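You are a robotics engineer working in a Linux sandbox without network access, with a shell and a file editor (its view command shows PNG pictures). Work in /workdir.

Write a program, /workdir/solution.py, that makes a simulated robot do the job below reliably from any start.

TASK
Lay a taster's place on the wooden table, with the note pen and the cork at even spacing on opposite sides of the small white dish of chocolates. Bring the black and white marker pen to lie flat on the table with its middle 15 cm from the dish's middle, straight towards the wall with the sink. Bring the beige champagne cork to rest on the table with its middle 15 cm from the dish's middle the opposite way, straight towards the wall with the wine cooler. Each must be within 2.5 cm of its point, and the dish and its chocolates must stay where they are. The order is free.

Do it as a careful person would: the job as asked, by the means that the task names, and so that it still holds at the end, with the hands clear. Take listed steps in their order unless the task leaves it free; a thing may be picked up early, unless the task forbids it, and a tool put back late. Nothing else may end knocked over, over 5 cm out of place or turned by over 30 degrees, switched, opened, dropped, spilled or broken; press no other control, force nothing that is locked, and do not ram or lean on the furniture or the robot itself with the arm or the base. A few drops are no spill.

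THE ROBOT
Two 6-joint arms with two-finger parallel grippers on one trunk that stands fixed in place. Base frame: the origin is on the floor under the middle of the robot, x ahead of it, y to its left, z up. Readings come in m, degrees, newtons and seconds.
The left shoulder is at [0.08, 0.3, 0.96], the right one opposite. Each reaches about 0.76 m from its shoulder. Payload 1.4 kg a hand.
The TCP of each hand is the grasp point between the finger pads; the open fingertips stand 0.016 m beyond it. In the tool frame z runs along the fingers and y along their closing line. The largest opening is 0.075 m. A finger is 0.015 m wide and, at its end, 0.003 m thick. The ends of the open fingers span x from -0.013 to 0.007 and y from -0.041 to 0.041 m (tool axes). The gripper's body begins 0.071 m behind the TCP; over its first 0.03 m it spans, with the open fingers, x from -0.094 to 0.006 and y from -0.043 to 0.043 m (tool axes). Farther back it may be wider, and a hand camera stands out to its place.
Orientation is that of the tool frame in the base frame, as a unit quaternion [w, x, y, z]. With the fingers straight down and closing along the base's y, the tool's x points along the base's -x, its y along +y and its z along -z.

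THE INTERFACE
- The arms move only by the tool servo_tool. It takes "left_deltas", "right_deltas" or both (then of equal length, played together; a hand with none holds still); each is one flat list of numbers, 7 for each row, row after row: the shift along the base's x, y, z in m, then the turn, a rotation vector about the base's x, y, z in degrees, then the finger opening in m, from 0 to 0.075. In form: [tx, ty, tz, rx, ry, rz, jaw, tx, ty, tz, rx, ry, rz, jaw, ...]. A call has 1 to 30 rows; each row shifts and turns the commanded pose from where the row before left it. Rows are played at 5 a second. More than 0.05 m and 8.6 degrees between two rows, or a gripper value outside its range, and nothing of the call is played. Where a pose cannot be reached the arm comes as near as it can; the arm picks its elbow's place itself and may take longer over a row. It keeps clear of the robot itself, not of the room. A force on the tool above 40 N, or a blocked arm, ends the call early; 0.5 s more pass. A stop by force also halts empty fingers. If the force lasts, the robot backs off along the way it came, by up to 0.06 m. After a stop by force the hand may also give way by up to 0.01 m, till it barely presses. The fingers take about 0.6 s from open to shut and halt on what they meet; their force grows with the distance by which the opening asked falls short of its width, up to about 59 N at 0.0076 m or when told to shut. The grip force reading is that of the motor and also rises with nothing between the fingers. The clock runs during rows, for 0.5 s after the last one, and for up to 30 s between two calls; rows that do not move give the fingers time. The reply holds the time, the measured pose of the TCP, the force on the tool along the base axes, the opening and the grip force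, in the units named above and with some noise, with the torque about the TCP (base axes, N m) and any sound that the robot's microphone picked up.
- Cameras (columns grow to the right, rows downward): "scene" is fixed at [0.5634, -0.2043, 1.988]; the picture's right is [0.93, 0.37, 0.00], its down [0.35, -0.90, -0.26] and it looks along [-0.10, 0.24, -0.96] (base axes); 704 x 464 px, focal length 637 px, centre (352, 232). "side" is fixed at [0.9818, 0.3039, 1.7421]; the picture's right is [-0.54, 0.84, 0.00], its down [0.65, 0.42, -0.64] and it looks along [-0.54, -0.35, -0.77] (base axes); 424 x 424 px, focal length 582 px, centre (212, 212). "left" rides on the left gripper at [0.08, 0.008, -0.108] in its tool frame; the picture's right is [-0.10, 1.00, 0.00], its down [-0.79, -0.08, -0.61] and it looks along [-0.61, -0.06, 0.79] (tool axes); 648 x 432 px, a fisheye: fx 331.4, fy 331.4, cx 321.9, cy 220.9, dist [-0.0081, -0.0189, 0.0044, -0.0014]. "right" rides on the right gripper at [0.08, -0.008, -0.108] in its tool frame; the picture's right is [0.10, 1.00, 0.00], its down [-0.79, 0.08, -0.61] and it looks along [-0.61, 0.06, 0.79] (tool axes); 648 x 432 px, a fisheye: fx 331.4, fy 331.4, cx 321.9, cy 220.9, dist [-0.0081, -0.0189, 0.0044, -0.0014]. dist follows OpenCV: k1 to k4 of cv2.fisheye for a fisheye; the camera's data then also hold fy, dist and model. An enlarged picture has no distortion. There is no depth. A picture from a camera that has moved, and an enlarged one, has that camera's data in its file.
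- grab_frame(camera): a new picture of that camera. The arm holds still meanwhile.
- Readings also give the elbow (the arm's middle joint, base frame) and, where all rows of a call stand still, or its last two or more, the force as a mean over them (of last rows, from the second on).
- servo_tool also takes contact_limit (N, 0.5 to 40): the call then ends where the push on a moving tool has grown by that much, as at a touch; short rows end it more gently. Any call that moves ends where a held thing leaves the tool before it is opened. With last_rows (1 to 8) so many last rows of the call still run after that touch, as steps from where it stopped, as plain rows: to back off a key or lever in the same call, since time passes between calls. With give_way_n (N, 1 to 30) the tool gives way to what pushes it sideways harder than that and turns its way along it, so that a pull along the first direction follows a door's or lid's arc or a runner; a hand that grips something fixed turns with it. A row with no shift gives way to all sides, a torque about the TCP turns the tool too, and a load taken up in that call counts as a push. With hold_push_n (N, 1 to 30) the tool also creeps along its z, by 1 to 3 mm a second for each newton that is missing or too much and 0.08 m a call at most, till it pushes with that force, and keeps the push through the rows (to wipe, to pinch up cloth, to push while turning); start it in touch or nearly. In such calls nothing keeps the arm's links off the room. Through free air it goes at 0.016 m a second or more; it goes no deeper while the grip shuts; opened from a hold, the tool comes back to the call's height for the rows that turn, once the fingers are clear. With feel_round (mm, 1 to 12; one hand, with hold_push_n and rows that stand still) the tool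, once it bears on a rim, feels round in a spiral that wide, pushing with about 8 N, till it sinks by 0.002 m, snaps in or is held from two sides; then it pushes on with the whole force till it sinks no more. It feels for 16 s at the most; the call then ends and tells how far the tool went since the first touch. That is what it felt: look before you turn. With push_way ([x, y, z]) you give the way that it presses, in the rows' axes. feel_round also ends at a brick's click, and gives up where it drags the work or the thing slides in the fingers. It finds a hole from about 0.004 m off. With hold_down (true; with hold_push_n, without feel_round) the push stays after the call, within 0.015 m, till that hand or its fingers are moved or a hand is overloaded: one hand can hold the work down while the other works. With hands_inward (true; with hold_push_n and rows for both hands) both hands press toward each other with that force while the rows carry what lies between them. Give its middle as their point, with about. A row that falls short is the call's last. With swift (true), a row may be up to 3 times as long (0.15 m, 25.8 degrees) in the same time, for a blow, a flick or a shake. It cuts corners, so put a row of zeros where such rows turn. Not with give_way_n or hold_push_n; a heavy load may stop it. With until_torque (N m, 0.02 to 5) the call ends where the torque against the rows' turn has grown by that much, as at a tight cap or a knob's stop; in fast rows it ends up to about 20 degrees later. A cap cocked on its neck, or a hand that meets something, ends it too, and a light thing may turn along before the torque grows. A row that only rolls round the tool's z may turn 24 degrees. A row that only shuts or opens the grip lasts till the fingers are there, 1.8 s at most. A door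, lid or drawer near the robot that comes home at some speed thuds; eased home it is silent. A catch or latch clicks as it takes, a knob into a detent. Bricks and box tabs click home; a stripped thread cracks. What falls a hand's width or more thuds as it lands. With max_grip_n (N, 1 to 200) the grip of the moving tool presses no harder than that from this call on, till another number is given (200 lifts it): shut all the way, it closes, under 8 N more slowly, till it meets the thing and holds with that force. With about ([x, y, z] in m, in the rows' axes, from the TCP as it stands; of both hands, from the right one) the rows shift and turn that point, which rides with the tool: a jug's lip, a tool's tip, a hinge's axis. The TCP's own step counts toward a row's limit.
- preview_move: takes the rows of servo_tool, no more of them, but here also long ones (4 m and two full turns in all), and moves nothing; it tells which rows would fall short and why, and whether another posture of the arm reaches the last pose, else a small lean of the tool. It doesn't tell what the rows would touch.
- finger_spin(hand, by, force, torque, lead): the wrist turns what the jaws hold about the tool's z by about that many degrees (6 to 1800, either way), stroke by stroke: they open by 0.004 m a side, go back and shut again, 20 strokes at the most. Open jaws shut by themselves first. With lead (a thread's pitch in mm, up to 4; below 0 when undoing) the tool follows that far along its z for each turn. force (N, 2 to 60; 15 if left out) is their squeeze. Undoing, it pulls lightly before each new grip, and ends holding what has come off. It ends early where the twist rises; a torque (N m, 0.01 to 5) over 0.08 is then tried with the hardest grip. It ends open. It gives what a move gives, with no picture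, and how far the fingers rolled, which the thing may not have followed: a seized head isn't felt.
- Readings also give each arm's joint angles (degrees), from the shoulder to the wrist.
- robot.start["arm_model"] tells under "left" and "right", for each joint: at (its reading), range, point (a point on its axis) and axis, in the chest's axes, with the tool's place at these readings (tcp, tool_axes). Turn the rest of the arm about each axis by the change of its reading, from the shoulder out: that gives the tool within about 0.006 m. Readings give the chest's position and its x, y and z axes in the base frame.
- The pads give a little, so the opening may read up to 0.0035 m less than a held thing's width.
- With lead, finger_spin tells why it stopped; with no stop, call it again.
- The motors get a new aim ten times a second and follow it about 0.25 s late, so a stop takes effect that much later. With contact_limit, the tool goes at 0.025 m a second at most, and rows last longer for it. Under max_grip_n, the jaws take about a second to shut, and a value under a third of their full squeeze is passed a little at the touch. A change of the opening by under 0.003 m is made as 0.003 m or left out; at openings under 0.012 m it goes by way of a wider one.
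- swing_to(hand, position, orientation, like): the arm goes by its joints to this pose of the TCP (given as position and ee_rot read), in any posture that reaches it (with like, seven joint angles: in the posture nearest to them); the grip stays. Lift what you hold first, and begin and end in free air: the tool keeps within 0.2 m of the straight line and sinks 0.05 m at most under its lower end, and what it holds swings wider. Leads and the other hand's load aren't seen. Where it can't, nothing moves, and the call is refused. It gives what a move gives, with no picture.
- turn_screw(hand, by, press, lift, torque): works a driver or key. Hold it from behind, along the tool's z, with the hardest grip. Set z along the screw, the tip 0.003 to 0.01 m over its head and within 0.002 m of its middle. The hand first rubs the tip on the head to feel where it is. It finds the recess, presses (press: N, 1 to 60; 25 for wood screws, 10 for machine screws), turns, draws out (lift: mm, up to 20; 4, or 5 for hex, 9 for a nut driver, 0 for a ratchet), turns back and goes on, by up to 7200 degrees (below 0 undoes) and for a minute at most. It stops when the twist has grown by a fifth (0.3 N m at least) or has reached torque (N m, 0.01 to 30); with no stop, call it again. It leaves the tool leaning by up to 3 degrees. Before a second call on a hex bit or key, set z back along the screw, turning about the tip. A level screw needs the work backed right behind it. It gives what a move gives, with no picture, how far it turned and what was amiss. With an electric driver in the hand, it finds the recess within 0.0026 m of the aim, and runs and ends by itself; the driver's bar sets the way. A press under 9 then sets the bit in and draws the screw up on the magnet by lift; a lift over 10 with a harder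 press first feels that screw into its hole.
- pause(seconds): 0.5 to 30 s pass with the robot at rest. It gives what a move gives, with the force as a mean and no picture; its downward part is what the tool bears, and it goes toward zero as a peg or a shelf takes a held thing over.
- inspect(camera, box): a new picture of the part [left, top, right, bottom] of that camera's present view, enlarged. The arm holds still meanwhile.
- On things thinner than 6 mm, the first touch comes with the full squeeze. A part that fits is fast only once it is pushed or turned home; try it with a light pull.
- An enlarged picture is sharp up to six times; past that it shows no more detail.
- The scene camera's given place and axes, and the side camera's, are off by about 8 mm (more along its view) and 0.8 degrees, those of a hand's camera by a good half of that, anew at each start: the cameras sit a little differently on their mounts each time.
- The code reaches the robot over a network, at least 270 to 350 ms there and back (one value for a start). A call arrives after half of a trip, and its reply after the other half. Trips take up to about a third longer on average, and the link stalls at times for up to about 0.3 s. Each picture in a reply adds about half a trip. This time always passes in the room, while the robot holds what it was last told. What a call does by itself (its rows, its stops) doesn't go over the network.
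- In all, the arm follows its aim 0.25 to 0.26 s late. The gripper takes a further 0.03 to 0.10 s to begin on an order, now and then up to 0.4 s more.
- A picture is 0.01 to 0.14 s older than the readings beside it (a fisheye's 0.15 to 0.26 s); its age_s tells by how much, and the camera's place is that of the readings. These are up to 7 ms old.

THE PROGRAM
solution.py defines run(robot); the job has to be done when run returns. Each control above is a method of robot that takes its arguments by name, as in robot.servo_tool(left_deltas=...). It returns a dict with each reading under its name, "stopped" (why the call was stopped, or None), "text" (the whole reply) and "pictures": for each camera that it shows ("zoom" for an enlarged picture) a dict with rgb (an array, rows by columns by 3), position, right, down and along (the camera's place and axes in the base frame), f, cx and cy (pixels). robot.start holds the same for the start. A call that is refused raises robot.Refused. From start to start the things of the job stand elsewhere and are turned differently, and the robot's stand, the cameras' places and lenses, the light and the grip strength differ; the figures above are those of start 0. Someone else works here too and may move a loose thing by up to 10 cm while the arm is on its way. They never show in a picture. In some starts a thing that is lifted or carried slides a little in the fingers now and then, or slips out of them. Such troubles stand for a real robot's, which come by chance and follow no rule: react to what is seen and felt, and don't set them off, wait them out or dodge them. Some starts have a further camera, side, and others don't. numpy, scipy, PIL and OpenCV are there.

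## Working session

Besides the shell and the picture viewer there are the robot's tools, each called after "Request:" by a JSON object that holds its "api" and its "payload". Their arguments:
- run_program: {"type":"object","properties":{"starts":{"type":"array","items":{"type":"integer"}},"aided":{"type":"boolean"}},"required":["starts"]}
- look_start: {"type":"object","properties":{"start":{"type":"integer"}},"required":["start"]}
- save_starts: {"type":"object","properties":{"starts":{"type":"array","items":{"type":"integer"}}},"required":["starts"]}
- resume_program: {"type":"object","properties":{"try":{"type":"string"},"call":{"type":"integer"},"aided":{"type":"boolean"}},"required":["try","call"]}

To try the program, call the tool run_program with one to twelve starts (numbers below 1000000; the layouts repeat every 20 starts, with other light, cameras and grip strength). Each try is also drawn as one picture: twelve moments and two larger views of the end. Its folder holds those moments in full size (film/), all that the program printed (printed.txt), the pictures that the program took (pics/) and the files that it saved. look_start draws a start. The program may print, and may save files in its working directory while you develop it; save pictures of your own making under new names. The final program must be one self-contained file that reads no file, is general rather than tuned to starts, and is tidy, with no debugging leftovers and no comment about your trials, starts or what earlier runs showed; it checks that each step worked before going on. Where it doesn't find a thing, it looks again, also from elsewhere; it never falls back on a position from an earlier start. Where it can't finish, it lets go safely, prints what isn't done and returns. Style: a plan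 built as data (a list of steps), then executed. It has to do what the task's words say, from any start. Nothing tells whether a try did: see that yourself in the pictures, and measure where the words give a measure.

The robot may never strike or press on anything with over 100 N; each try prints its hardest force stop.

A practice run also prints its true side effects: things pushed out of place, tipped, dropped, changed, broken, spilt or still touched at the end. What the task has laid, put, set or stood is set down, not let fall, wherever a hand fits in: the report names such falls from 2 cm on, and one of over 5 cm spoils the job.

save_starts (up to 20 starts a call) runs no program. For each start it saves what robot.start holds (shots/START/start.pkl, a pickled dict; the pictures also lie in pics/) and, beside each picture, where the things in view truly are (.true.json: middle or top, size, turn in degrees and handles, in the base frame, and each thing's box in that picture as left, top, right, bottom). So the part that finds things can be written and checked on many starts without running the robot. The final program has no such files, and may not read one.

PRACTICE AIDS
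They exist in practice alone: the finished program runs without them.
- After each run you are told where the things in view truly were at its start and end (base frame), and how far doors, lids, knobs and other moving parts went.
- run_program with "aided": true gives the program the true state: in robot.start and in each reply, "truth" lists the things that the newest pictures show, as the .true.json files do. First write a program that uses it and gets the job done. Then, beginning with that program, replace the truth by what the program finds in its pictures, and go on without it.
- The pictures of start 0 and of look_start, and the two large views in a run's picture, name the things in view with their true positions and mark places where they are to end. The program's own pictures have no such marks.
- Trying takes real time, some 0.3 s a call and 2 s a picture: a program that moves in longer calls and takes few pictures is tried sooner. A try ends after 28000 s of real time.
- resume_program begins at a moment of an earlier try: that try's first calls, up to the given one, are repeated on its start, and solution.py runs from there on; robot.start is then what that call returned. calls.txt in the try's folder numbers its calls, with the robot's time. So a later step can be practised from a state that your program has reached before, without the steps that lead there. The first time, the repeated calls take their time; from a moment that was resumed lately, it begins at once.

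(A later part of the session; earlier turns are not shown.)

Request:
{"api": "run_program", "payload": {"starts": [100,101,102,103,104,105,106,107,108,109]}}

```text
start 100: the program ran to its end; ended at 121 s after 73 calls; force stops 0; side effects: none; picture: runs/015_start100/film.png
truly, at the start (base frame, m): marker pen middle [0.538, -0.137, 0.929], turned -70.0 degrees; tasting table top [0.643, 0.05, 0.92], turned -90.0 degrees; champagne cork middle [0.525, 0.117, 0.944], turned -3.0 degrees; small dish middle [0.664, 0.022, 0.93], turned -90.0 degrees; left table drawer middle [0.515, 0.382, 0.799], slid to 0.0 (shut 0.0, open 0.34); right table drawer middle [0.514, -0.278, 0.799], slid to 0.0 (shut 0.0, open 0.34); tumbler middle [0.62, -0.63, 0.966], turned -90.0 degrees; spittoon middle [0.67, -0.46, 1.003], turned -100.0 degrees; dark chocolate middle [0.655, 0.043, 0.933], turned 109.0 degrees
truly, at the end (base frame, m): marker pen middle [0.662, -0.122, 0.929], turned 14.0 degrees; tasting table top [0.643, 0.05, 0.92], turned -90.0 degrees; champagne cork middle [0.664, 0.171, 0.944], turned 10.0 degrees; small dish middle [0.664, 0.022, 0.93], turned -90.0 degrees; tumbler middle [0.62, -0.63, 0.966], turned -90.0 degrees; right table drawer middle [0.514, -0.278, 0.799], slid to 0.0 (shut 0.0, open 0.34); spittoon middle [0.67, -0.46, 1.003], turned -100.0 degrees
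truly, parts that move: left table drawer slides from 0 (shut) to 340 (open) mm: 0 at the start, 0 to 0 on the way, 0 at the end; right table drawer slides from 0 (shut) to 340 (open) mm: 0 at the start, 0 to 0 on the way, 0 at the end
Done: the cork is 0.2 cm from its point.
Done: the pen is 0.9 cm from its point.

start 101: the program ran to its end; ended at 136 s after 79 calls; force stops 0; side effects: none; picture: runs/015_start101/film.png
truly, at the start (base frame, m): marker pen middle [0.533, -0.204, 0.929], turned -70.0 degrees; tasting table top [0.693, 0.0, 0.92], turned -90.0 degrees; champagne cork middle [0.42, 0.107, 0.944], turned -101.0 degrees; small dish middle [0.639, -0.044, 0.93], turned -90.0 degrees; left table drawer middle [0.565, 0.332, 0.799], slid to 0.0 (shut 0.0, open 0.34); jar lid middle [0.66, 0.342, 0.981], turned -87.0 degrees; jar lid middle [0.662, 0.264, 0.981], turned -96.0 degrees; aroma jar middle [0.66, 0.342, 0.952], turned -87.0 degrees; aroma jar middle [0.662, 0.264, 0.952], turned -96.0 degrees; jar lid middle [0.664, 0.42, 0.981], turned -94.0 degrees; aroma jar middle [0.664, 0.42, 0.952], turned -94.0 degrees; jar lid middle [0.666, 0.498, 0.981], turned -92.0 degrees; aroma jar middle [0.666, 0.498, 0.952], turned -92.0 degrees; right table drawer middle [0.564, -0.328, 0.799], slid to 0.0 (shut 0.0, open 0.34)
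truly, at the end (base frame, m): marker pen middle [0.642, -0.188, 0.93], turned 10.0 degrees; tasting table top [0.693, 0.0, 0.92], turned -90.0 degrees; champagne cork middle [0.647, 0.106, 0.944], turned -89.0 degrees; small dish middle [0.639, -0.044, 0.93], turned -90.0 degrees; jar lid middle [0.666, 0.498, 0.981], turned -92.0 degrees; jar lid middle [0.664, 0.42, 0.981], turned -94.0 degrees; aroma jar middle [0.666, 0.498, 0.952], turned -92.0 degrees; left table drawer middle [0.565, 0.332, 0.799], slid to 0.0 (shut 0.0, open 0.34); aroma jar middle [0.664, 0.42, 0.952], turned -94.0 degrees; right table drawer middle [0.564, -0.328, 0.799], slid to 0.0 (shut 0.0, open 0.34); jar lid middle [0.66, 0.342, 0.981], turned -87.0 degrees; aroma jar middle [0.66, 0.342, 0.952], turned -87.0 degrees
truly, parts that move: left table drawer slides from 0 (shut) to 340 (open) mm: 0 at the start, 0 to 0 on the way, 0 at the end; right table drawer slides from 0 (shut) to 340 (open) mm: 0 at the start, 0 to 0 on the way, 0 at the end
Done: the cork is 0.8 cm from its point.
Done: the pen is 0.7 cm from its point.

start 102: the program ran to its end; ended at 129 s after 81 calls; force stops 0; side effects: none; picture: runs/015_start102/film.png
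truly, at the start (base frame, m): marker pen middle [0.459, -0.451, 0.929], turned -70.0 degrees; tasting table top [0.693, -0.25, 0.92], turned -90.0 degrees; champagne cork middle [0.404, -0.134, 0.944], turned 88.0 degrees; small dish middle [0.568, -0.266, 0.93], turned -90.0 degrees; jar lid middle [0.664, 0.313, 0.981], turned -101.0 degrees; aroma jar middle [0.664, 0.313, 0.952], turned -101.0 degrees; jar lid middle [0.666, 0.235, 0.981], turned -92.0 degrees; dark chocolate middle [0.547, -0.275, 0.933], turned -157.0 degrees; aroma jar middle [0.666, 0.235, 0.952], turned -92.0 degrees; jar lid middle [0.664, 0.157, 0.981], turned -94.0 degrees; dark chocolate middle [0.577, -0.287, 0.933], turned -66.0 degrees; aroma jar middle [0.664, 0.157, 0.952], turned -94.0 degrees; dark chocolate middle [0.559, -0.245, 0.933], turned 109.0 degrees; left table drawer middle [0.565, 0.082, 0.799], slid to 0.0 (shut 0.0, open 0.34); right table drawer middle [0.564, -0.578, 0.799], slid to 0.0 (shut 0.0, open 0.34); dark chocolate middle [0.589, -0.257, 0.933], turned 23.0 degrees
truly, at the end (base frame, m): marker pen middle [0.567, -0.416, 0.929], turned -22.0 degrees; tasting table top [0.693, -0.25, 0.92], turned -90.0 degrees; champagne cork middle [0.57, -0.117, 0.944], turned 87.0 degrees; small dish middle [0.568, -0.266, 0.93], turned -90.0 degrees; dark chocolate middle [0.547, -0.275, 0.933], turned -157.0 degrees; dark chocolate middle [0.577, -0.287, 0.933], turned -66.0 degrees; right table drawer middle [0.564, -0.578, 0.799], slid to 0.0 (shut 0.0, open 0.34); dark chocolate middle [0.559, -0.245, 0.933], turned 109.0 degrees; dark chocolate middle [0.589, -0.257, 0.933], turned 23.0 degrees
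truly, parts that move: left table drawer slides from 0 (shut) to 340 (open) mm: 0 at the start, 0 to 0 on the way, 0 at the end; right table drawer slides from 0 (shut) to 340 (open) mm: 0 at the start, 0 to 0 on the way, 0 at the end
Done: the cork is 0.3 cm from its point.
Done: the pen is 0.3 cm from its point.

start 103: the program ran to its end; ended at 121 s after 72 calls; force stops 0; side effects: none; picture: runs/015_start103/film.png
truly, at the start (base frame, m): marker pen middle [0.456, -0.403, 0.929], turned -70.0 degrees; tasting table top [0.693, -0.25, 0.92], turned -90.0 degrees; champagne cork middle [0.566, -0.099, 0.944], turned 66.0 degrees; small dish middle [0.722, -0.255, 0.93], turned -90.0 degrees; left table drawer middle [0.565, 0.082, 0.799], slid to 0.0 (shut 0.0, open 0.34); right table drawer middle [0.564, -0.578, 0.799], slid to 0.0 (shut 0.0, open 0.34); jar lid middle [0.733, 0.289, 0.981], turned -94.0 degrees; jar lid middle [0.73, 0.211, 0.981], turned -87.0 degrees; aroma jar middle [0.733, 0.289, 0.952], turned -94.0 degrees; jar lid middle [0.735, 0.367, 0.981], turned -92.0 degrees; aroma jar middle [0.73, 0.211, 0.952], turned -87.0 degrees; aroma jar middle [0.735, 0.367, 0.952], turned -92.0 degrees
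truly, at the end (base frame, m): marker pen middle [0.719, -0.404, 0.929], turned -9.0 degrees; tasting table top [0.693, -0.25, 0.92], turned -90.0 degrees; champagne cork middle [0.708, -0.111, 0.944], turned 57.0 degrees; small dish middle [0.722, -0.255, 0.93], turned -90.0 degrees; right table drawer middle [0.564, -0.578, 0.799], slid to 0.0 (shut 0.0, open 0.34)
truly, parts that move: left table drawer slides from 0 (shut) to 340 (open) mm: 0 at the start, 0 to 0 on the way, 0 at the end; right table drawer slides from 0 (shut) to 340 (open) mm: 0 at the start, 0 to 0 on the way, 0 at the end
Done: the cork is 1.6 cm from its point.
Done: the pen is 0.1 cm from its point.

start 104: the program ran to its end; ended at 121 s after 72 calls; force stops 0; side effects: none; picture: runs/015_start104/film.png
truly, at the start (base frame, m): marker pen middle [0.55, -0.245, 0.929], turned -70.0 degrees; tasting table top [0.693, -0.1, 0.92], turned -90.0 degrees; champagne cork middle [0.54, 0.043, 0.944], turned 51.0 degrees; small dish middle [0.66, -0.013, 0.93], turned -90.0 degrees; left table drawer middle [0.565, 0.232, 0.799], slid to 0.0 (shut 0.0, open 0.34); right table drawer middle [0.564, -0.428, 0.799], slid to 0.0 (shut 0.0, open 0.34)
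truly, at the end (base frame, m): marker pen middle [0.663, -0.16, 0.929], turned 13.0 degrees; tasting table top [0.693, -0.1, 0.92], turned -90.0 degrees; champagne cork middle [0.663, 0.138, 0.944], turned 53.0 degrees; small dish middle [0.66, -0.013, 0.93], turned -90.0 degrees; right table drawer middle [0.564, -0.428, 0.799], slid to 0.0 (shut 0.0, open 0.34)
truly, parts that move: left table drawer slides from 0 (shut) to 340 (open) mm: 0 at the start, 0 to 0 on the way, 0 at the end; right table drawer slides from 0 (shut) to 340 (open) mm: 0 at the start, 0 to 0 on the way, 0 at the end
Done: the cork is 0.4 cm from its point.
Done: the pen is 0.6 cm from its point.

start 105: the program ran to its end; ended at 128 s after 78 calls; force stops 0; side effects: none; picture: runs/015_start105/film.png
truly, at the start (base frame, m): marker pen middle [0.447, -0.037, 0.929], turned -70.0 degrees; tasting table top [0.693, 0.2, 0.92], turned -90.0 degrees; champagne cork middle [0.366, 0.232, 0.944], turned -116.0 degrees; small dish middle [0.635, 0.126, 0.93], turned -90.0 degrees; dark chocolate middle [0.626, 0.147, 0.933], turned 109.0 degrees; dark chocolate middle [0.614, 0.117, 0.933], turned -157.0 degrees; dark chocolate middle [0.656, 0.135, 0.933], turned 23.0 degrees; dark chocolate middle [0.644, 0.105, 0.933], turned -66.0 degrees; left table drawer middle [0.565, 0.532, 0.799], slid to 0.0 (shut 0.0, open 0.34); jar lid middle [0.662, 0.528, 0.981], turned -96.0 degrees; aroma jar middle [0.662, 0.528, 0.952], turned -96.0 degrees; tumbler middle [0.67, -0.48, 0.966], turned -90.0 degrees
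truly, at the end (base frame, m): marker pen middle [0.627, -0.024, 0.93], turned -21.0 degrees; tasting table top [0.693, 0.2, 0.92], turned -90.0 degrees; champagne cork middle [0.637, 0.275, 0.944], turned -119.0 degrees; small dish middle [0.635, 0.126, 0.93], turned -90.0 degrees; left table drawer middle [0.565, 0.532, 0.799], slid to 0.0 (shut 0.0, open 0.34); jar lid middle [0.662, 0.528, 0.981], turned -96.0 degrees; aroma jar middle [0.662, 0.528, 0.952], turned -96.0 degrees; jar lid middle [0.66, 0.606, 0.981], turned -87.0 degrees; tumbler middle [0.67, -0.48, 0.966], turned -90.0 degrees; aroma jar middle [0.66, 0.606, 0.952], turned -87.0 degrees
truly, parts that move: left table drawer slides from 0 (shut) to 340 (open) mm: 0 at the start, 0 to 0 on the way, 0 at the end; right table drawer slides from 0 (shut) to 340 (open) mm: 0 at the start, 0 to 0 on the way, 0 at the end
Done: the cork is 0.3 cm from its point.
Done: the pen is 0.7 cm from its point.

start 106: the program ran to its end; ended at 179 s after 105 calls; force stops 0; side effects: none; picture: runs/015_start106/film.png
truly, at the start (base frame, m): marker pen middle [0.516, -0.147, 0.929], turned -70.0 degrees; tasting table top [0.843, 0.05, 0.92], turned -90.0 degrees; champagne cork middle [0.581, 0.256, 0.944], turned 141.0 degrees; small dish middle [0.693, -0.001, 0.93], turned -90.0 degrees; right table drawer middle [0.714, -0.278, 0.799], slid to 0.0 (shut 0.0, open 0.34); left table drawer middle [0.715, 0.382, 0.799], slid to 0.0 (shut 0.0, open 0.34); aroma jar middle [0.721, 0.433, 0.952], turned -96.0 degrees; jar lid middle [0.721, 0.433, 0.981], turned -96.0 degrees; aroma jar middle [0.719, 0.511, 0.952], turned -87.0 degrees; jar lid middle [0.719, 0.511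, 0.981], turned -87.0 degrees; dark chocolate middle [0.672, -0.01, 0.933], turned -157.0 degrees; dark chocolate middle [0.684, 0.02, 0.933], turned 109.0 degrees; dark chocolate middle [0.702, -0.022, 0.933], turned -66.0 degrees; dark chocolate middle [0.714, 0.008, 0.933], turned 23.0 degrees; aroma jar middle [0.723, 0.589, 0.952], turned -94.0 degrees; jar lid middle [0.723, 0.589, 0.981], turned -94.0 degrees
truly, at the end (base frame, m): marker pen middle [0.681, -0.154, 0.93], turned 13.0 degrees; tasting table top [0.843, 0.05, 0.92], turned -90.0 degrees; champagne cork middle [0.697, 0.139, 0.944], turned 89.0 degrees; small dish middle [0.693, -0.001, 0.93], turned -90.0 degrees
truly, parts that move: right table drawer slides from 0 (shut) to 340 (open) mm: 0 at the start, 0 to 0 on the way, 0 at the end; left table drawer slides from 0 (shut) to 340 (open) mm: 0 at the start, 0 to 0 on the way, 0 at the end
pen: stopped in row 9 (right hand): the held thing left the tool; the commanded pose is now the measured one
Done: the cork is 1.1 cm from its point.
Done: the pen is 1.1 cm from its point.

start 107: the program ran to its end; ended at 129 s after 76 calls; force stops 0; side effects: none; picture: runs/015_start107/film.png
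truly, at the start (base frame, m): marker pen middle [0.429, -0.194, 0.929], turned -70.0 degrees; tasting table top [0.643, 0.05, 0.92], turned -90.0 degrees; champagne cork middle [0.397, 0.193, 0.944], turned 7.0 degrees; small dish middle [0.587, -0.047, 0.93], turned -90.0 degrees; jar lid middle [0.612, 0.31, 0.981], turned -96.0 degrees; aroma jar middle [0.612, 0.31, 0.952], turned -96.0 degrees; jar lid middle [0.61, 0.388, 0.981], turned -87.0 degrees; left table drawer middle [0.515, 0.382, 0.799], slid to 0.0 (shut 0.0, open 0.34); aroma jar middle [0.61, 0.388, 0.952], turned -87.0 degrees; jar lid middle [0.614, 0.466, 0.981], turned -94.0 degrees; aroma jar middle [0.614, 0.466, 0.952], turned -94.0 degrees; right table drawer middle [0.514, -0.278, 0.799], slid to 0.0 (shut 0.0, open 0.34); jar lid middle [0.616, 0.544, 0.981], turned -92.0 degrees; aroma jar middle [0.616, 0.544, 0.952], turned -92.0 degrees; tumbler middle [0.62, -0.63, 0.966], turned -90.0 degrees; spittoon middle [0.67, -0.46, 1.003], turned -100.0 degrees
truly, at the end (base frame, m): marker pen middle [0.577, -0.192, 0.929], turned 12.0 degrees; tasting table top [0.643, 0.05, 0.92], turned -90.0 degrees; champagne cork middle [0.587, 0.113, 0.944], turned 2.0 degrees; small dish middle [0.587, -0.047, 0.93], turned -90.0 degrees; jar lid middle [0.614, 0.466, 0.981], turned -94.0 degrees; jar lid middle [0.616, 0.544, 0.981], turned -92.0 degrees; left table drawer middle [0.515, 0.382, 0.799], slid to 0.0 (shut 0.0, open 0.34); aroma jar middle [0.614, 0.466, 0.952], turned -94.0 degrees; jar lid middle [0.61, 0.388, 0.981], turned -87.0 degrees; aroma jar middle [0.616, 0.544, 0.952], turned -92.0 degrees; right table drawer middle [0.514, -0.278, 0.799], slid to 0.0 (shut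 0.0, open 0.34); aroma jar middle [0.61, 0.388, 0.952], turned -87.0 degrees; jar lid middle [0.614, 0.622, 0.981], turned -101.0 degrees; tumbler middle [0.62, -0.63, 0.966], turned -90.0 degrees; aroma jar middle [0.614, 0.622, 0.952], turned -101.0 degrees; spittoon middle [0.67, -0.46, 1.003], turned -100.0 degrees
truly, parts that move: left table drawer slides from 0 (shut) to 340 (open) mm: 0 at the start, 0 to 0 on the way, 0 at the end; right table drawer slides from 0 (shut) to 340 (open) mm: 0 at the start, 0 to 0 on the way, 0 at the end
Done: the cork is 0.7 cm from its point.
Done: the pen is 1.2 cm from its point.

start 108: the program ran to its end; ended at 132 s after 79 calls; force stops 0; side effects: none; picture: runs/015_start108/film.png
truly, at the start (base frame, m): marker pen middle [0.424, -0.118, 0.929], turned -70.0 degrees; tasting table top [0.643, 0.15, 0.92], turned -90.0 degrees; champagne cork middle [0.518, 0.211, 0.944], turned -121.0 degrees; small dish middle [0.675, -0.003, 0.93], turned -90.0 degrees; jar lid middle [0.612, 0.374, 0.981], turned -96.0 degrees; aroma jar middle [0.612, 0.374, 0.952], turned -96.0 degrees; jar lid middle [0.61, 0.452, 0.981], turned -87.0 degrees; aroma jar middle [0.61, 0.452, 0.952], turned -87.0 degrees; left table drawer middle [0.515, 0.482, 0.799], slid to 0.0 (shut 0.0, open 0.34); jar lid middle [0.614, 0.53, 0.981], turned -94.0 degrees; aroma jar middle [0.614, 0.53, 0.952], turned -94.0 degrees; tumbler middle [0.62, -0.53, 0.966], turned -90.0 degrees; jar lid middle [0.616, 0.608, 0.981], turned -92.0 degrees; spittoon middle [0.67, -0.36, 1.003], turned -100.0 degrees; aroma jar middle [0.616, 0.608, 0.952], turned -92.0 degrees
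truly, at the end (base frame, m): marker pen middle [0.675, -0.147, 0.929], turned -166.0 degrees; tasting table top [0.643, 0.15, 0.92], turned -90.0 degrees; champagne cork middle [0.682, 0.141, 0.944], turned -122.0 degrees; small dish middle [0.675, -0.003, 0.93], turned -90.0 degrees; jar lid middle [0.61, 0.452, 0.981], turned -87.0 degrees; jar lid middle [0.614, 0.53, 0.981], turned -94.0 degrees; aroma jar middle [0.61, 0.452, 0.952], turned -87.0 degrees; tumbler middle [0.62, -0.53, 0.966], turned -90.0 degrees; aroma jar middle [0.614, 0.53, 0.952], turned -94.0 degrees; jar lid middle [0.616, 0.608, 0.981], turned -92.0 degrees; jar lid middle [0.612, 0.374, 0.981], turned -96.0 degrees; aroma jar middle [0.616, 0.608, 0.952], turned -92.0 degrees; aroma jar middle [0.612, 0.374, 0.952], turned -96.0 degrees; jar lid middle [0.614, 0.686, 0.981], turned -101.0 degrees; aroma jar middle [0.614, 0.686, 0.952], turned -101.0 degrees; spittoon middle [0.67, -0.36, 1.003], turned -100.0 degrees
truly, parts that move: left table drawer slides from 0 (shut) to 340 (open) mm: 0 at the start, 0 to 0 on the way, 0 at the end; right table drawer slides from 0 (shut) to 340 (open) mm: 0 at the start, 0 to 0 on the way, 0 at the end
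Done: the cork is 0.7 cm from its point.
Done: the pen is 0.4 cm from its point.

start 109: the program ran to its end; ended at 123 s after 72 calls; force stops 0; side effects: none; picture: runs/015_start109/film.png
truly, at the start (base frame, m): marker pen middle [0.527, -0.155, 0.929], turned -70.0 degrees; tasting table top [0.643, 0.05, 0.92], turned -90.0 degrees; champagne cork middle [0.377, 0.227, 0.944], turned 6.0 degrees; small dish middle [0.632, 0.114, 0.93], turned -90.0 degrees; left table drawer middle [0.515, 0.382, 0.799], slid to 0.0 (shut 0.0, open 0.34); jar lid middle [0.645, 0.433, 0.981], turned -96.0 degrees; dark chocolate middle [0.623, 0.135, 0.933], turned 109.0 degrees; aroma jar middle [0.645, 0.433, 0.952], turned -96.0 degrees; dark chocolate middle [0.611, 0.105, 0.933], turned -157.0 degrees; jar lid middle [0.643, 0.511, 0.981], turned -87.0 degrees; dark chocolate middle [0.653, 0.123, 0.933], turned 23.0 degrees; dark chocolate middle [0.641, 0.093, 0.933], turned -66.0 degrees; aroma jar middle [0.643, 0.511, 0.952], turned -87.0 degrees; right table drawer middle [0.514, -0.278, 0.799], slid to 0.0 (shut 0.0, open 0.34); tumbler middle [0.62, -0.63, 0.966], turned -90.0 degrees; spittoon middle [0.67, -0.46, 1.003], turned -100.0 degrees
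truly, at the end (base frame, m): marker pen middle [0.633, -0.032, 0.929], turned 22.0 degrees; tasting table top [0.643, 0.05, 0.92], turned -90.0 degrees; champagne cork middle [0.632, 0.257, 0.944], turned 18.0 degrees; small dish middle [0.632, 0.114, 0.93], turned -90.0 degrees; left table drawer middle [0.515, 0.382, 0.799], slid to 0.0 (shut 0.0, open 0.34); jar lid middle [0.643, 0.511, 0.981], turned -87.0 degrees; jar lid middle [0.645, 0.433, 0.981], turned -96.0 degrees; aroma jar middle [0.643, 0.511, 0.952], turned -87.0 degrees; tumbler middle [0.62, -0.63, 0.966], turned -90.0 degrees; aroma jar middle [0.645, 0.433, 0.952], turned -96.0 degrees; jar lid middle [0.647, 0.589, 0.981], turned -94.0 degrees; right table drawer middle [0.514, -0.278, 0.799], slid to 0.0 (shut 0.0, open 0.34); aroma jar middle [0.647, 0.589, 0.952], turned -94.0 degrees; spittoon middle [0.67, -0.46, 1.003], turned -100.0 degrees; jar lid middle [0.649, 0.667, 0.981], turned -92.0 degrees; aroma jar middle [0.649, 0.667, 0.952], turned -92.0 degrees
truly, parts that move: left table drawer slides from 0 (shut) to 340 (open) mm: 0 at the start, 0 to 0 on the way, 0 at the end; right table drawer slides from 0 (shut) to 340 (open) mm: 0 at the start, 0 to 0 on the way, 0 at the end
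Done: the cork is 0.5 cm from its point.
Done: the pen is 0.5 cm from its point.
```

Request:
{"api": "run_program", "payload": {"starts": [110,111,112,113,114,115,116,117,118,119]}}

```text
start 110: the program ran to its end; ended at 124 s after 74 calls; force stops 0; side effects: none; picture: runs/016_start110/film.png
truly, at the start (base frame, m): marker pen middle [0.43, -0.425, 0.929], turned -70.0 degrees; tasting table top [0.643, -0.3, 0.92], turned -90.0 degrees; champagne cork middle [0.479, -0.083, 0.944], turned 79.0 degrees; small dish middle [0.59, -0.254, 0.93], turned -90.0 degrees; jar lid middle [0.572, 0.317, 0.981], turned -92.0 degrees; jar lid middle [0.57, 0.239, 0.981], turned -94.0 degrees; aroma jar middle [0.572, 0.317, 0.952], turned -92.0 degrees; jar lid middle [0.57, 0.395, 0.981], turned -101.0 degrees; aroma jar middle [0.57, 0.239, 0.952], turned -94.0 degrees; aroma jar middle [0.57, 0.395, 0.952], turned -101.0 degrees; jar lid middle [0.566, 0.161, 0.981], turned -87.0 degrees; aroma jar middle [0.566, 0.161, 0.952], turned -87.0 degrees; jar lid middle [0.568, 0.083, 0.981], turned -96.0 degrees; aroma jar middle [0.568, 0.083, 0.952], turned -96.0 degrees; right table drawer middle [0.514, -0.628, 0.799], slid to 0.0 (shut 0.0, open 0.34); dark chocolate middle [0.569, -0.263, 0.933], turned -157.0 degrees
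truly, at the end (base frame, m): marker pen middle [0.597, -0.409, 0.929], turned -7.0 degrees; tasting table top [0.643, -0.3, 0.92], turned -90.0 degrees; champagne cork middle [0.593, -0.111, 0.944], turned 84.0 degrees; small dish middle [0.59, -0.254, 0.93], turned -90.0 degrees; jar lid middle [0.57, 0.395, 0.981], turned -101.0 degrees; aroma jar middle [0.57, 0.395, 0.952], turned -101.0 degrees; right table drawer middle [0.514, -0.628, 0.799], slid to 0.0 (shut 0.0, open 0.34); jar lid middle [0.572, 0.317, 0.981], turned -92.0 degrees; aroma jar middle [0.572, 0.317, 0.952], turned -92.0 degrees; dark chocolate middle [0.569, -0.263, 0.933], turned -157.0 degrees; dark chocolate middle [0.599, -0.275, 0.933], turned -66.0 degrees; jar lid middle [0.57, 0.239, 0.981], turned -94.0 degrees; aroma jar middle [0.57, 0.239, 0.952], turned -94.0 degrees; dark chocolate middle [0.581, -0.233, 0.933], turned 109.0 degrees
truly, parts that move: right table drawer slides from 0 (shut) to 340 (open) mm: 0 at the start, 0 to 0 on the way, 0 at the end; left table drawer slides from 0 (shut) to 340 (open) mm: 0 at the start, 0 to 0 on the way, 0 at the end
Done: the cork is 0.7 cm from its point.
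Done: the pen is 0.8 cm from its point.

start 111: the program ran to its end; ended at 135 s after 82 calls; force stops 0; side effects: none; picture: runs/016_start111/film.png
truly, at the start (base frame, m): marker pen middle [0.536, -0.389, 0.929], turned -70.0 degrees; tasting table top [0.693, -0.3, 0.92], turned -90.0 degrees; champagne cork middle [0.389, -0.216, 0.944], turned 4.0 degrees; small dish middle [0.659, -0.314, 0.93], turned -90.0 degrees; jar lid middle [0.666, 0.281, 0.981], turned -92.0 degrees; jar lid middle [0.664, 0.359, 0.981], turned -101.0 degrees; aroma jar middle [0.666, 0.281, 0.952], turned -92.0 degrees; aroma jar middle [0.664, 0.359, 0.952], turned -101.0 degrees; jar lid middle [0.664, 0.203, 0.981], turned -94.0 degrees; aroma jar middle [0.664, 0.203, 0.952], turned -94.0 degrees; jar lid middle [0.66, 0.125, 0.981], turned -87.0 degrees; aroma jar middle [0.66, 0.125, 0.952], turned -87.0 degrees; dark chocolate middle [0.638, -0.323, 0.933], turned -157.0 degrees; right table drawer middle [0.564, -0.628, 0.799], slid to 0.0 (shut 0.0, open 0.34); jar lid middle [0.662, 0.047, 0.981], turned -96.0 degrees; left table drawer middle [0.565, 0.032, 0.799], slid to 0.0 (shut 0.0, open 0.34)
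truly, at the end (base frame, m): marker pen middle [0.66, -0.465, 0.929], turned -16.0 degrees; tasting table top [0.693, -0.3, 0.92], turned -90.0 degrees; champagne cork middle [0.665, -0.164, 0.944], turned 5.0 degrees; small dish middle [0.659, -0.314, 0.93], turned -90.0 degrees; right table drawer middle [0.564, -0.628, 0.799], slid to 0.0 (shut 0.0, open 0.34); dark chocolate middle [0.638, -0.323, 0.933], turned -157.0 degrees
truly, parts that move: right table drawer slides from 0 (shut) to 340 (open) mm: 0 at the start, 0 to 0 on the way, 0 at the end; left table drawer slides from 0 (shut) to 340 (open) mm: 0 at the start, 0 to 0 on the way, 0 at the end
Done: the cork is 0.8 cm from its point.
Done: the pen is 0.1 cm from its point.

start 112: the program ran to its end; ended at 183 s after 107 calls; force stops 0; side effects: none; picture: runs/016_start112/film.png
truly, at the start (base frame, m): marker pen middle [0.604, -0.181, 0.929], turned -70.0 degrees; tasting table top [0.843, 0.25, 0.92], turned -90.0 degrees; champagne cork middle [0.547, 0.153, 0.944], turned 52.0 degrees; small dish middle [0.688, 0.005, 0.93], turned -90.0 degrees; dark chocolate middle [0.679, 0.026, 0.933], turned 109.0 degrees; right table drawer middle [0.714, -0.078, 0.799], slid to 0.0 (shut 0.0, open 0.34); dark chocolate middle [0.667, -0.004, 0.933], turned -157.0 degrees; dark chocolate middle [0.697, -0.016, 0.933], turned -66.0 degrees; dark chocolate middle [0.709, 0.014, 0.933], turned 23.0 degrees; left table drawer middle [0.715, 0.582, 0.799], slid to 0.0 (shut 0.0, open 0.34); aroma jar middle [0.812, 0.458, 0.952], turned -96.0 degrees; tumbler middle [0.82, -0.43, 0.966], turned -90.0 degrees
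truly, at the end (base frame, m): marker pen middle [0.685, -0.146, 0.93], turned 14.0 degrees; tasting table top [0.843, 0.25, 0.92], turned -90.0 degrees; champagne cork middle [0.684, 0.157, 0.944], turned 54.0 degrees; small dish middle [0.688, 0.005, 0.93], turned -90.0 degrees
truly, parts that move: right table drawer slides from 0 (shut) to 340 (open) mm: 0 at the start, 0 to 0 on the way, 0 at the end; left table drawer slides from 0 (shut) to 340 (open) mm: 0 at the start, 0 to 0 on the way, 0 at the end
pen: the fingers stand 0.000 m apart: they don't hold the pen
Done: the cork is 0.3 cm from its point.
Done: the pen is 0.2 cm from its point.

start 113: the program ran to its end; ended at 136 s after 78 calls; force stops 0; side effects: none; picture: runs/016_start113/film.png
truly, at the start (base frame, m): marker pen middle [0.411, -0.079, 0.929], turned -70.0 degrees; tasting table top [0.693, 0.2, 0.92], turned -90.0 degrees; champagne cork middle [0.355, 0.237, 0.944], turned 73.0 degrees; small dish middle [0.615, 0.111, 0.93], turned -90.0 degrees; dark chocolate middle [0.606, 0.132, 0.933], turned 109.0 degrees; dark chocolate middle [0.594, 0.102, 0.933], turned -157.0 degrees; jar lid middle [0.662, 0.439, 0.981], turned -96.0 degrees; dark chocolate middle [0.636, 0.12, 0.933], turned 23.0 degrees; aroma jar middle [0.662, 0.439, 0.952], turned -96.0 degrees; dark chocolate middle [0.624, 0.09, 0.933], turned -66.0 degrees; jar lid middle [0.66, 0.517, 0.981], turned -87.0 degrees; left table drawer middle [0.565, 0.532, 0.799], slid to 0.0 (shut 0.0, open 0.34); aroma jar middle [0.66, 0.517, 0.952], turned -87.0 degrees; tumbler middle [0.67, -0.48, 0.966], turned -90.0 degrees
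truly, at the end (base frame, m): marker pen middle [0.613, -0.043, 0.929], turned -22.0 degrees; tasting table top [0.693, 0.2, 0.92], turned -90.0 degrees; champagne cork middle [0.62, 0.263, 0.944], turned 97.0 degrees; small dish middle [0.615, 0.111, 0.93], turned -90.0 degrees; left table drawer middle [0.565, 0.532, 0.799], slid to 0.0 (shut 0.0, open 0.34); jar lid middle [0.66, 0.517, 0.981], turned -87.0 degrees; jar lid middle [0.662, 0.439, 0.981], turned -96.0 degrees; aroma jar middle [0.66, 0.517, 0.952], turned -87.0 degrees; aroma jar middle [0.662, 0.439, 0.952], turned -96.0 degrees; tumbler middle [0.67, -0.48, 0.966], turned -90.0 degrees; jar lid middle [0.664, 0.595, 0.981], turned -94.0 degrees; aroma jar middle [0.664, 0.595, 0.952], turned -94.0 degrees
truly, parts that move: left table drawer slides from 0 (shut) to 340 (open) mm: 0 at the start, 0 to 0 on the way, 0 at the end; right table drawer slides from 0 (shut) to 340 (open) mm: 0 at the start, 0 to 0 on the way, 0 at the end
Done: the cork is 0.7 cm from its point.
Done: the pen is 0.4 cm from its point.

start 114: the program ran to its end; ended at 131 s after 77 calls; force stops 0; side effects: none; picture: runs/016_start114/film.png
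truly, at the start (base frame, m): marker pen middle [0.479, -0.153, 0.929], turned -70.0 degrees; tasting table top [0.793, -0.1, 0.92], turned -90.0 degrees; champagne cork middle [0.489, 0.156, 0.944], turned 82.0 degrees; small dish middle [0.672, 0.054, 0.93], turned -90.0 degrees; left table drawer middle [0.665, 0.232, 0.799], slid to 0.0 (shut 0.0, open 0.34); right table drawer middle [0.664, -0.428, 0.799], slid to 0.0 (shut 0.0, open 0.34); aroma jar middle [0.695, 0.283, 0.952], turned -96.0 degrees; aroma jar middle [0.693, 0.361, 0.952], turned -87.0 degrees; jar lid middle [0.695, 0.283, 0.981], turned -96.0 degrees; jar lid middle [0.693, 0.361, 0.981], turned -87.0 degrees; aroma jar middle [0.697, 0.439, 0.952], turned -94.0 degrees; dark chocolate middle [0.663, 0.075, 0.933], turned 109.0 degrees; jar lid middle [0.697, 0.439, 0.981], turned -94.0 degrees; dark chocolate middle [0.651, 0.045, 0.933], turned -157.0 degrees
truly, at the end (base frame, m): marker pen middle [0.667, -0.086, 0.929], turned 20.0 degrees; tasting table top [0.793, -0.1, 0.92], turned -90.0 degrees; champagne cork middle [0.678, 0.206, 0.944], turned 104.0 degrees; small dish middle [0.672, 0.054, 0.93], turned -90.0 degrees
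truly, parts that move: left table drawer slides from 0 (shut) to 340 (open) mm: 0 at the start, 0 to 0 on the way, 0 at the end; right table drawer slides from 0 (shut) to 340 (open) mm: 0 at the start, 0 to 0 on the way, 0 at the end
Done: the cork is 0.7 cm from its point.
Done: the pen is 0.9 cm from its point.

start 115: the program ran to its end; ended at 131 s after 78 calls; force stops 0; side effects: none; picture: runs/016_start115/film.png
truly, at the start (base frame, m): marker pen middle [0.429, -0.06, 0.929], turned -70.0 degrees; tasting table top [0.643, 0.15, 0.92], turned -90.0 degrees; champagne cork middle [0.417, 0.222, 0.944], turned -37.0 degrees; small dish middle [0.607, 0.1, 0.93], turned -90.0 degrees; dark chocolate middle [0.598, 0.121, 0.933], turned 109.0 degrees; left table drawer middle [0.515, 0.482, 0.799], slid to 0.0 (shut 0.0, open 0.34); dark chocolate middle [0.586, 0.091, 0.933], turned -157.0 degrees; dark chocolate middle [0.628, 0.109, 0.933], turned 23.0 degrees; dark chocolate middle [0.616, 0.079, 0.933], turned -66.0 degrees; tumbler middle [0.62, -0.53, 0.966], turned -90.0 degrees; jar lid middle [0.665, 0.533, 0.981], turned -96.0 degrees; aroma jar middle [0.665, 0.533, 0.952], turned -96.0 degrees; spittoon middle [0.67, -0.36, 1.003], turned -100.0 degrees
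truly, at the end (base frame, m): marker pen middle [0.603, -0.052, 0.929], turned -32.0 degrees; tasting table top [0.643, 0.15, 0.92], turned -90.0 degrees; champagne cork middle [0.61, 0.25, 0.944], turned -30.0 degrees; small dish middle [0.607, 0.1, 0.93], turned -90.0 degrees; left table drawer middle [0.515, 0.482, 0.799], slid to 0.0 (shut 0.0, open 0.34); tumbler middle [0.62, -0.53, 0.966], turned -90.0 degrees; spittoon middle [0.67, -0.36, 1.003], turned -100.0 degrees
truly, parts that move: left table drawer slides from 0 (shut) to 340 (open) mm: 0 at the start, 0 to 0 on the way, 0 at the end; right table drawer slides from 0 (shut) to 340 (open) mm: 0 at the start, 0 to 0 on the way, 0 at the end
Done: the cork is 0.6 cm from its point.
Done: the pen is 0.5 cm from its point.

start 116: the program ran to its end; ended at 125 s after 76 calls; force stops 0; side effects: none; picture: runs/016_start116/film.png
truly, at the start (base frame, m): marker pen middle [0.451, -0.511, 0.929], turned -70.0 degrees; tasting table top [0.643, -0.3, 0.92], turned -90.0 degrees; champagne cork middle [0.404, -0.199, 0.944], turned -163.0 degrees; small dish middle [0.541, -0.289, 0.93], turned -90.0 degrees; jar lid middle [0.616, 0.268, 0.981], turned -92.0 degrees; jar lid middle [0.614, 0.346, 0.981], turned -101.0 degrees; aroma jar middle [0.616, 0.268, 0.952], turned -92.0 degrees; aroma jar middle [0.614, 0.346, 0.952], turned -101.0 degrees; jar lid middle [0.614, 0.19, 0.981], turned -94.0 degrees; aroma jar middle [0.614, 0.19, 0.952], turned -94.0 degrees; dark chocolate middle [0.52, -0.298, 0.933], turned -157.0 degrees; jar lid middle [0.61, 0.112, 0.981], turned -87.0 degrees; dark chocolate middle [0.55, -0.31, 0.933], turned -66.0 degrees; aroma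 jar middle [0.61, 0.112, 0.952], turned -87.0 degrees; dark chocolate middle [0.532, -0.268, 0.933], turned 109.0 degrees; dark chocolate middle [0.562, -0.28, 0.933], turned 23.0 degrees
truly, at the end (base frame, m): marker pen middle [0.546, -0.44, 0.929], turned -25.0 degrees; tasting table top [0.643, -0.3, 0.92], turned -90.0 degrees; champagne cork middle [0.544, -0.138, 0.944], turned -163.0 degrees; small dish middle [0.541, -0.289, 0.93], turned -90.0 degrees; dark chocolate middle [0.52, -0.298, 0.933], turned -157.0 degrees; dark chocolate middle [0.55, -0.31, 0.933], turned -66.0 degrees; dark chocolate middle [0.532, -0.268, 0.933], turned 109.0 degrees; right table drawer middle [0.514, -0.628, 0.799], slid to 0.0 (shut 0.0, open 0.34); dark chocolate middle [0.562, -0.28, 0.933], turned 23.0 degrees; jar lid middle [0.614, 0.346, 0.981], turned -101.0 degrees; aroma jar middle [0.614, 0.346, 0.952], turned -101.0 degrees; jar lid middle [0.616, 0.268, 0.981], turned -92.0 degrees; aroma jar middle [0.616, 0.268, 0.952], turned -92.0 degrees
truly, parts that move: right table drawer slides from 0 (shut) to 340 (open) mm: 0 at the start, 0 to 0 on the way, 0 at the end; left table drawer slides from 0 (shut) to 340 (open) mm: 0 at the start, 0 to 0 on the way, 0 at the end
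Done: the cork is 0.4 cm from its point.
Done: the pen is 0.7 cm from its point.

start 117: the program ran to its end; ended at 128 s after 79 calls; force stops 0; side effects: none; picture: runs/016_start117/film.png
truly, at the start (base frame, m): marker pen middle [0.461, -0.46, 0.929], turned -70.0 degrees; tasting table top [0.693, -0.3, 0.92], turned -90.0 degrees; champagne cork middle [0.455, -0.122, 0.944], turned 136.0 degrees; small dish middle [0.561, -0.273, 0.93], turned -90.0 degrees; jar lid middle [0.595, 0.317, 0.981], turned -92.0 degrees; jar lid middle [0.593, 0.239, 0.981], turned -94.0 degrees; aroma jar middle [0.595, 0.317, 0.952], turned -92.0 degrees; aroma jar middle [0.593, 0.239, 0.952], turned -94.0 degrees; jar lid middle [0.593, 0.395, 0.981], turned -101.0 degrees; aroma jar middle [0.593, 0.395, 0.952], turned -101.0 degrees; jar lid middle [0.589, 0.161, 0.981], turned -87.0 degrees; aroma jar middle [0.589, 0.161, 0.952], turned -87.0 degrees; jar lid middle [0.591, 0.083, 0.981], turned -96.0 degrees; aroma jar middle [0.591, 0.083, 0.952], turned -96.0 degrees; dark chocolate middle [0.54, -0.282, 0.933], turned -157.0 degrees; dark chocolate middle [0.57, -0.294, 0.933], turned -66.0 degrees
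truly, at the end (base frame, m): marker pen middle [0.555, -0.43, 0.928], turned -24.0 degrees; tasting table top [0.693, -0.3, 0.92], turned -90.0 degrees; champagne cork middle [0.568, -0.123, 0.944], turned 129.0 degrees; small dish middle [0.561, -0.273, 0.93], turned -90.0 degrees; jar lid middle [0.593, 0.395, 0.981], turned -101.0 degrees; aroma jar middle [0.593, 0.395, 0.952], turned -101.0 degrees; dark chocolate middle [0.54, -0.282, 0.933], turned -157.0 degrees; jar lid middle [0.595, 0.317, 0.981], turned -92.0 degrees; aroma jar middle [0.595, 0.317, 0.952], turned -92.0 degrees; dark chocolate middle [0.57, -0.294, 0.933], turned -66.0 degrees; dark chocolate middle [0.552, -0.252, 0.933], turned 109.0 degrees; right table drawer middle [0.564, -0.628, 0.799], slid to 0.0 (shut 0.0, open 0.34); dark chocolate middle [0.582, -0.264, 0.933], turned 23.0 degrees; jar lid middle [0.593, 0.239, 0.981], turned -94.0 degrees; aroma jar middle [0.593, 0.239, 0.952], turned -94.0 degrees
truly, parts that move: right table drawer slides from 0 (shut) to 340 (open) mm: 0 at the start, 0 to 0 on the way, 0 at the end; left table drawer slides from 0 (shut) to 340 (open) mm: 0 at the start, 0 to 0 on the way, 0 at the end
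Done: the cork is 0.8 cm from its point.
Done: the pen is 0.8 cm from its point.

start 118: the program ran to its end; ended at 122 s after 76 calls; force stops 0; side effects: none; picture: runs/016_start118/film.png
truly, at the start (base frame, m): marker pen middle [0.52, -0.479, 0.929], turned -70.0 degrees; tasting table top [0.643, -0.35, 0.92], turned -90.0 degrees; champagne cork middle [0.475, -0.234, 0.944], turned -150.0 degrees; small dish middle [0.587, -0.29, 0.93], turned -90.0 degrees; dark chocolate middle [0.566, -0.299, 0.933], turned -157.0 degrees; jar lid middle [0.699, 0.345, 0.981], turned -101.0 degrees; jar lid middle [0.701, 0.267, 0.981], turned -92.0 degrees; dark chocolate middle [0.596, -0.311, 0.933], turned -66.0 degrees; dark chocolate middle [0.578, -0.269, 0.933], turned 109.0 degrees; aroma jar middle [0.699, 0.345, 0.952], turned -101.0 degrees; aroma jar middle [0.701, 0.267, 0.952], turned -92.0 degrees; jar lid middle [0.699, 0.189, 0.981], turned -94.0 degrees; aroma jar middle [0.699, 0.189, 0.952], turned -94.0 degrees; dark chocolate middle [0.608, -0.281, 0.933], turned 23.0 degrees; right table drawer middle [0.514, -0.678, 0.799], slid to 0.0 (shut 0.0, open 0.34); jar lid middle [0.695, 0.111, 0.981], turned -87.0 degrees
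truly, at the end (base frame, m): marker pen middle [0.59, -0.442, 0.929], turned -25.0 degrees; tasting table top [0.643, -0.35, 0.92], turned -90.0 degrees; champagne cork middle [0.588, -0.139, 0.944], turned -130.0 degrees; small dish middle [0.587, -0.29, 0.93], turned -90.0 degrees; dark chocolate middle [0.566, -0.299, 0.933], turned -157.0 degrees; dark chocolate middle [0.596, -0.311, 0.933], turned -66.0 degrees; right table drawer middle [0.514, -0.678, 0.799], slid to 0.0 (shut 0.0, open 0.34); dark chocolate middle [0.578, -0.269, 0.933], turned 109.0 degrees; dark chocolate middle [0.608, -0.281, 0.933], turned 23.0 degrees
truly, parts that move: right table drawer slides from 0 (shut) to 340 (open) mm: 0 at the start, 0 to 0 on the way, 0 at the end; left table drawer slides from 0 (shut) to 340 (open) mm: 0 at the start, 0 to 0 on the way, 0 at the end
Done: the cork is 0.2 cm from its point.
Done: the pen is 0.4 cm from its point.

start 119: the program ran to its end; ended at 131 s after 77 calls; force stops 0; side effects: none; picture: runs/016_start119/film.png
truly, at the start (base frame, m): marker pen middle [0.485, -0.398, 0.929], turned -70.0 degrees; tasting table top [0.693, -0.3, 0.92], turned -90.0 degrees; champagne cork middle [0.451, -0.112, 0.944], turned -131.0 degrees; small dish middle [0.671, -0.232, 0.93], turned -90.0 degrees; right table drawer middle [0.564, -0.628, 0.799], slid to 0.0 (shut 0.0, open 0.34); left table drawer middle [0.565, 0.032, 0.799], slid to 0.0 (shut 0.0, open 0.34)
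truly, at the end (base frame, m): marker pen middle [0.675, -0.379, 0.929], turned -7.0 degrees; tasting table top [0.693, -0.3, 0.92], turned -90.0 degrees; champagne cork middle [0.678, -0.084, 0.944], turned -137.0 degrees; small dish middle [0.671, -0.232, 0.93], turned -90.0 degrees; right table drawer middle [0.564, -0.628, 0.799], slid to 0.0 (shut 0.0, open 0.34)
truly, parts that move: right table drawer slides from 0 (shut) to 340 (open) mm: 0 at the start, 0 to 0 on the way, 0 at the end; left table drawer slides from 0 (shut) to 340 (open) mm: 0 at the start, 0 to 0 on the way, 0 at the end
Done: the cork is 0.8 cm from its point.
Done: the pen is 0.5 cm from its point.
```

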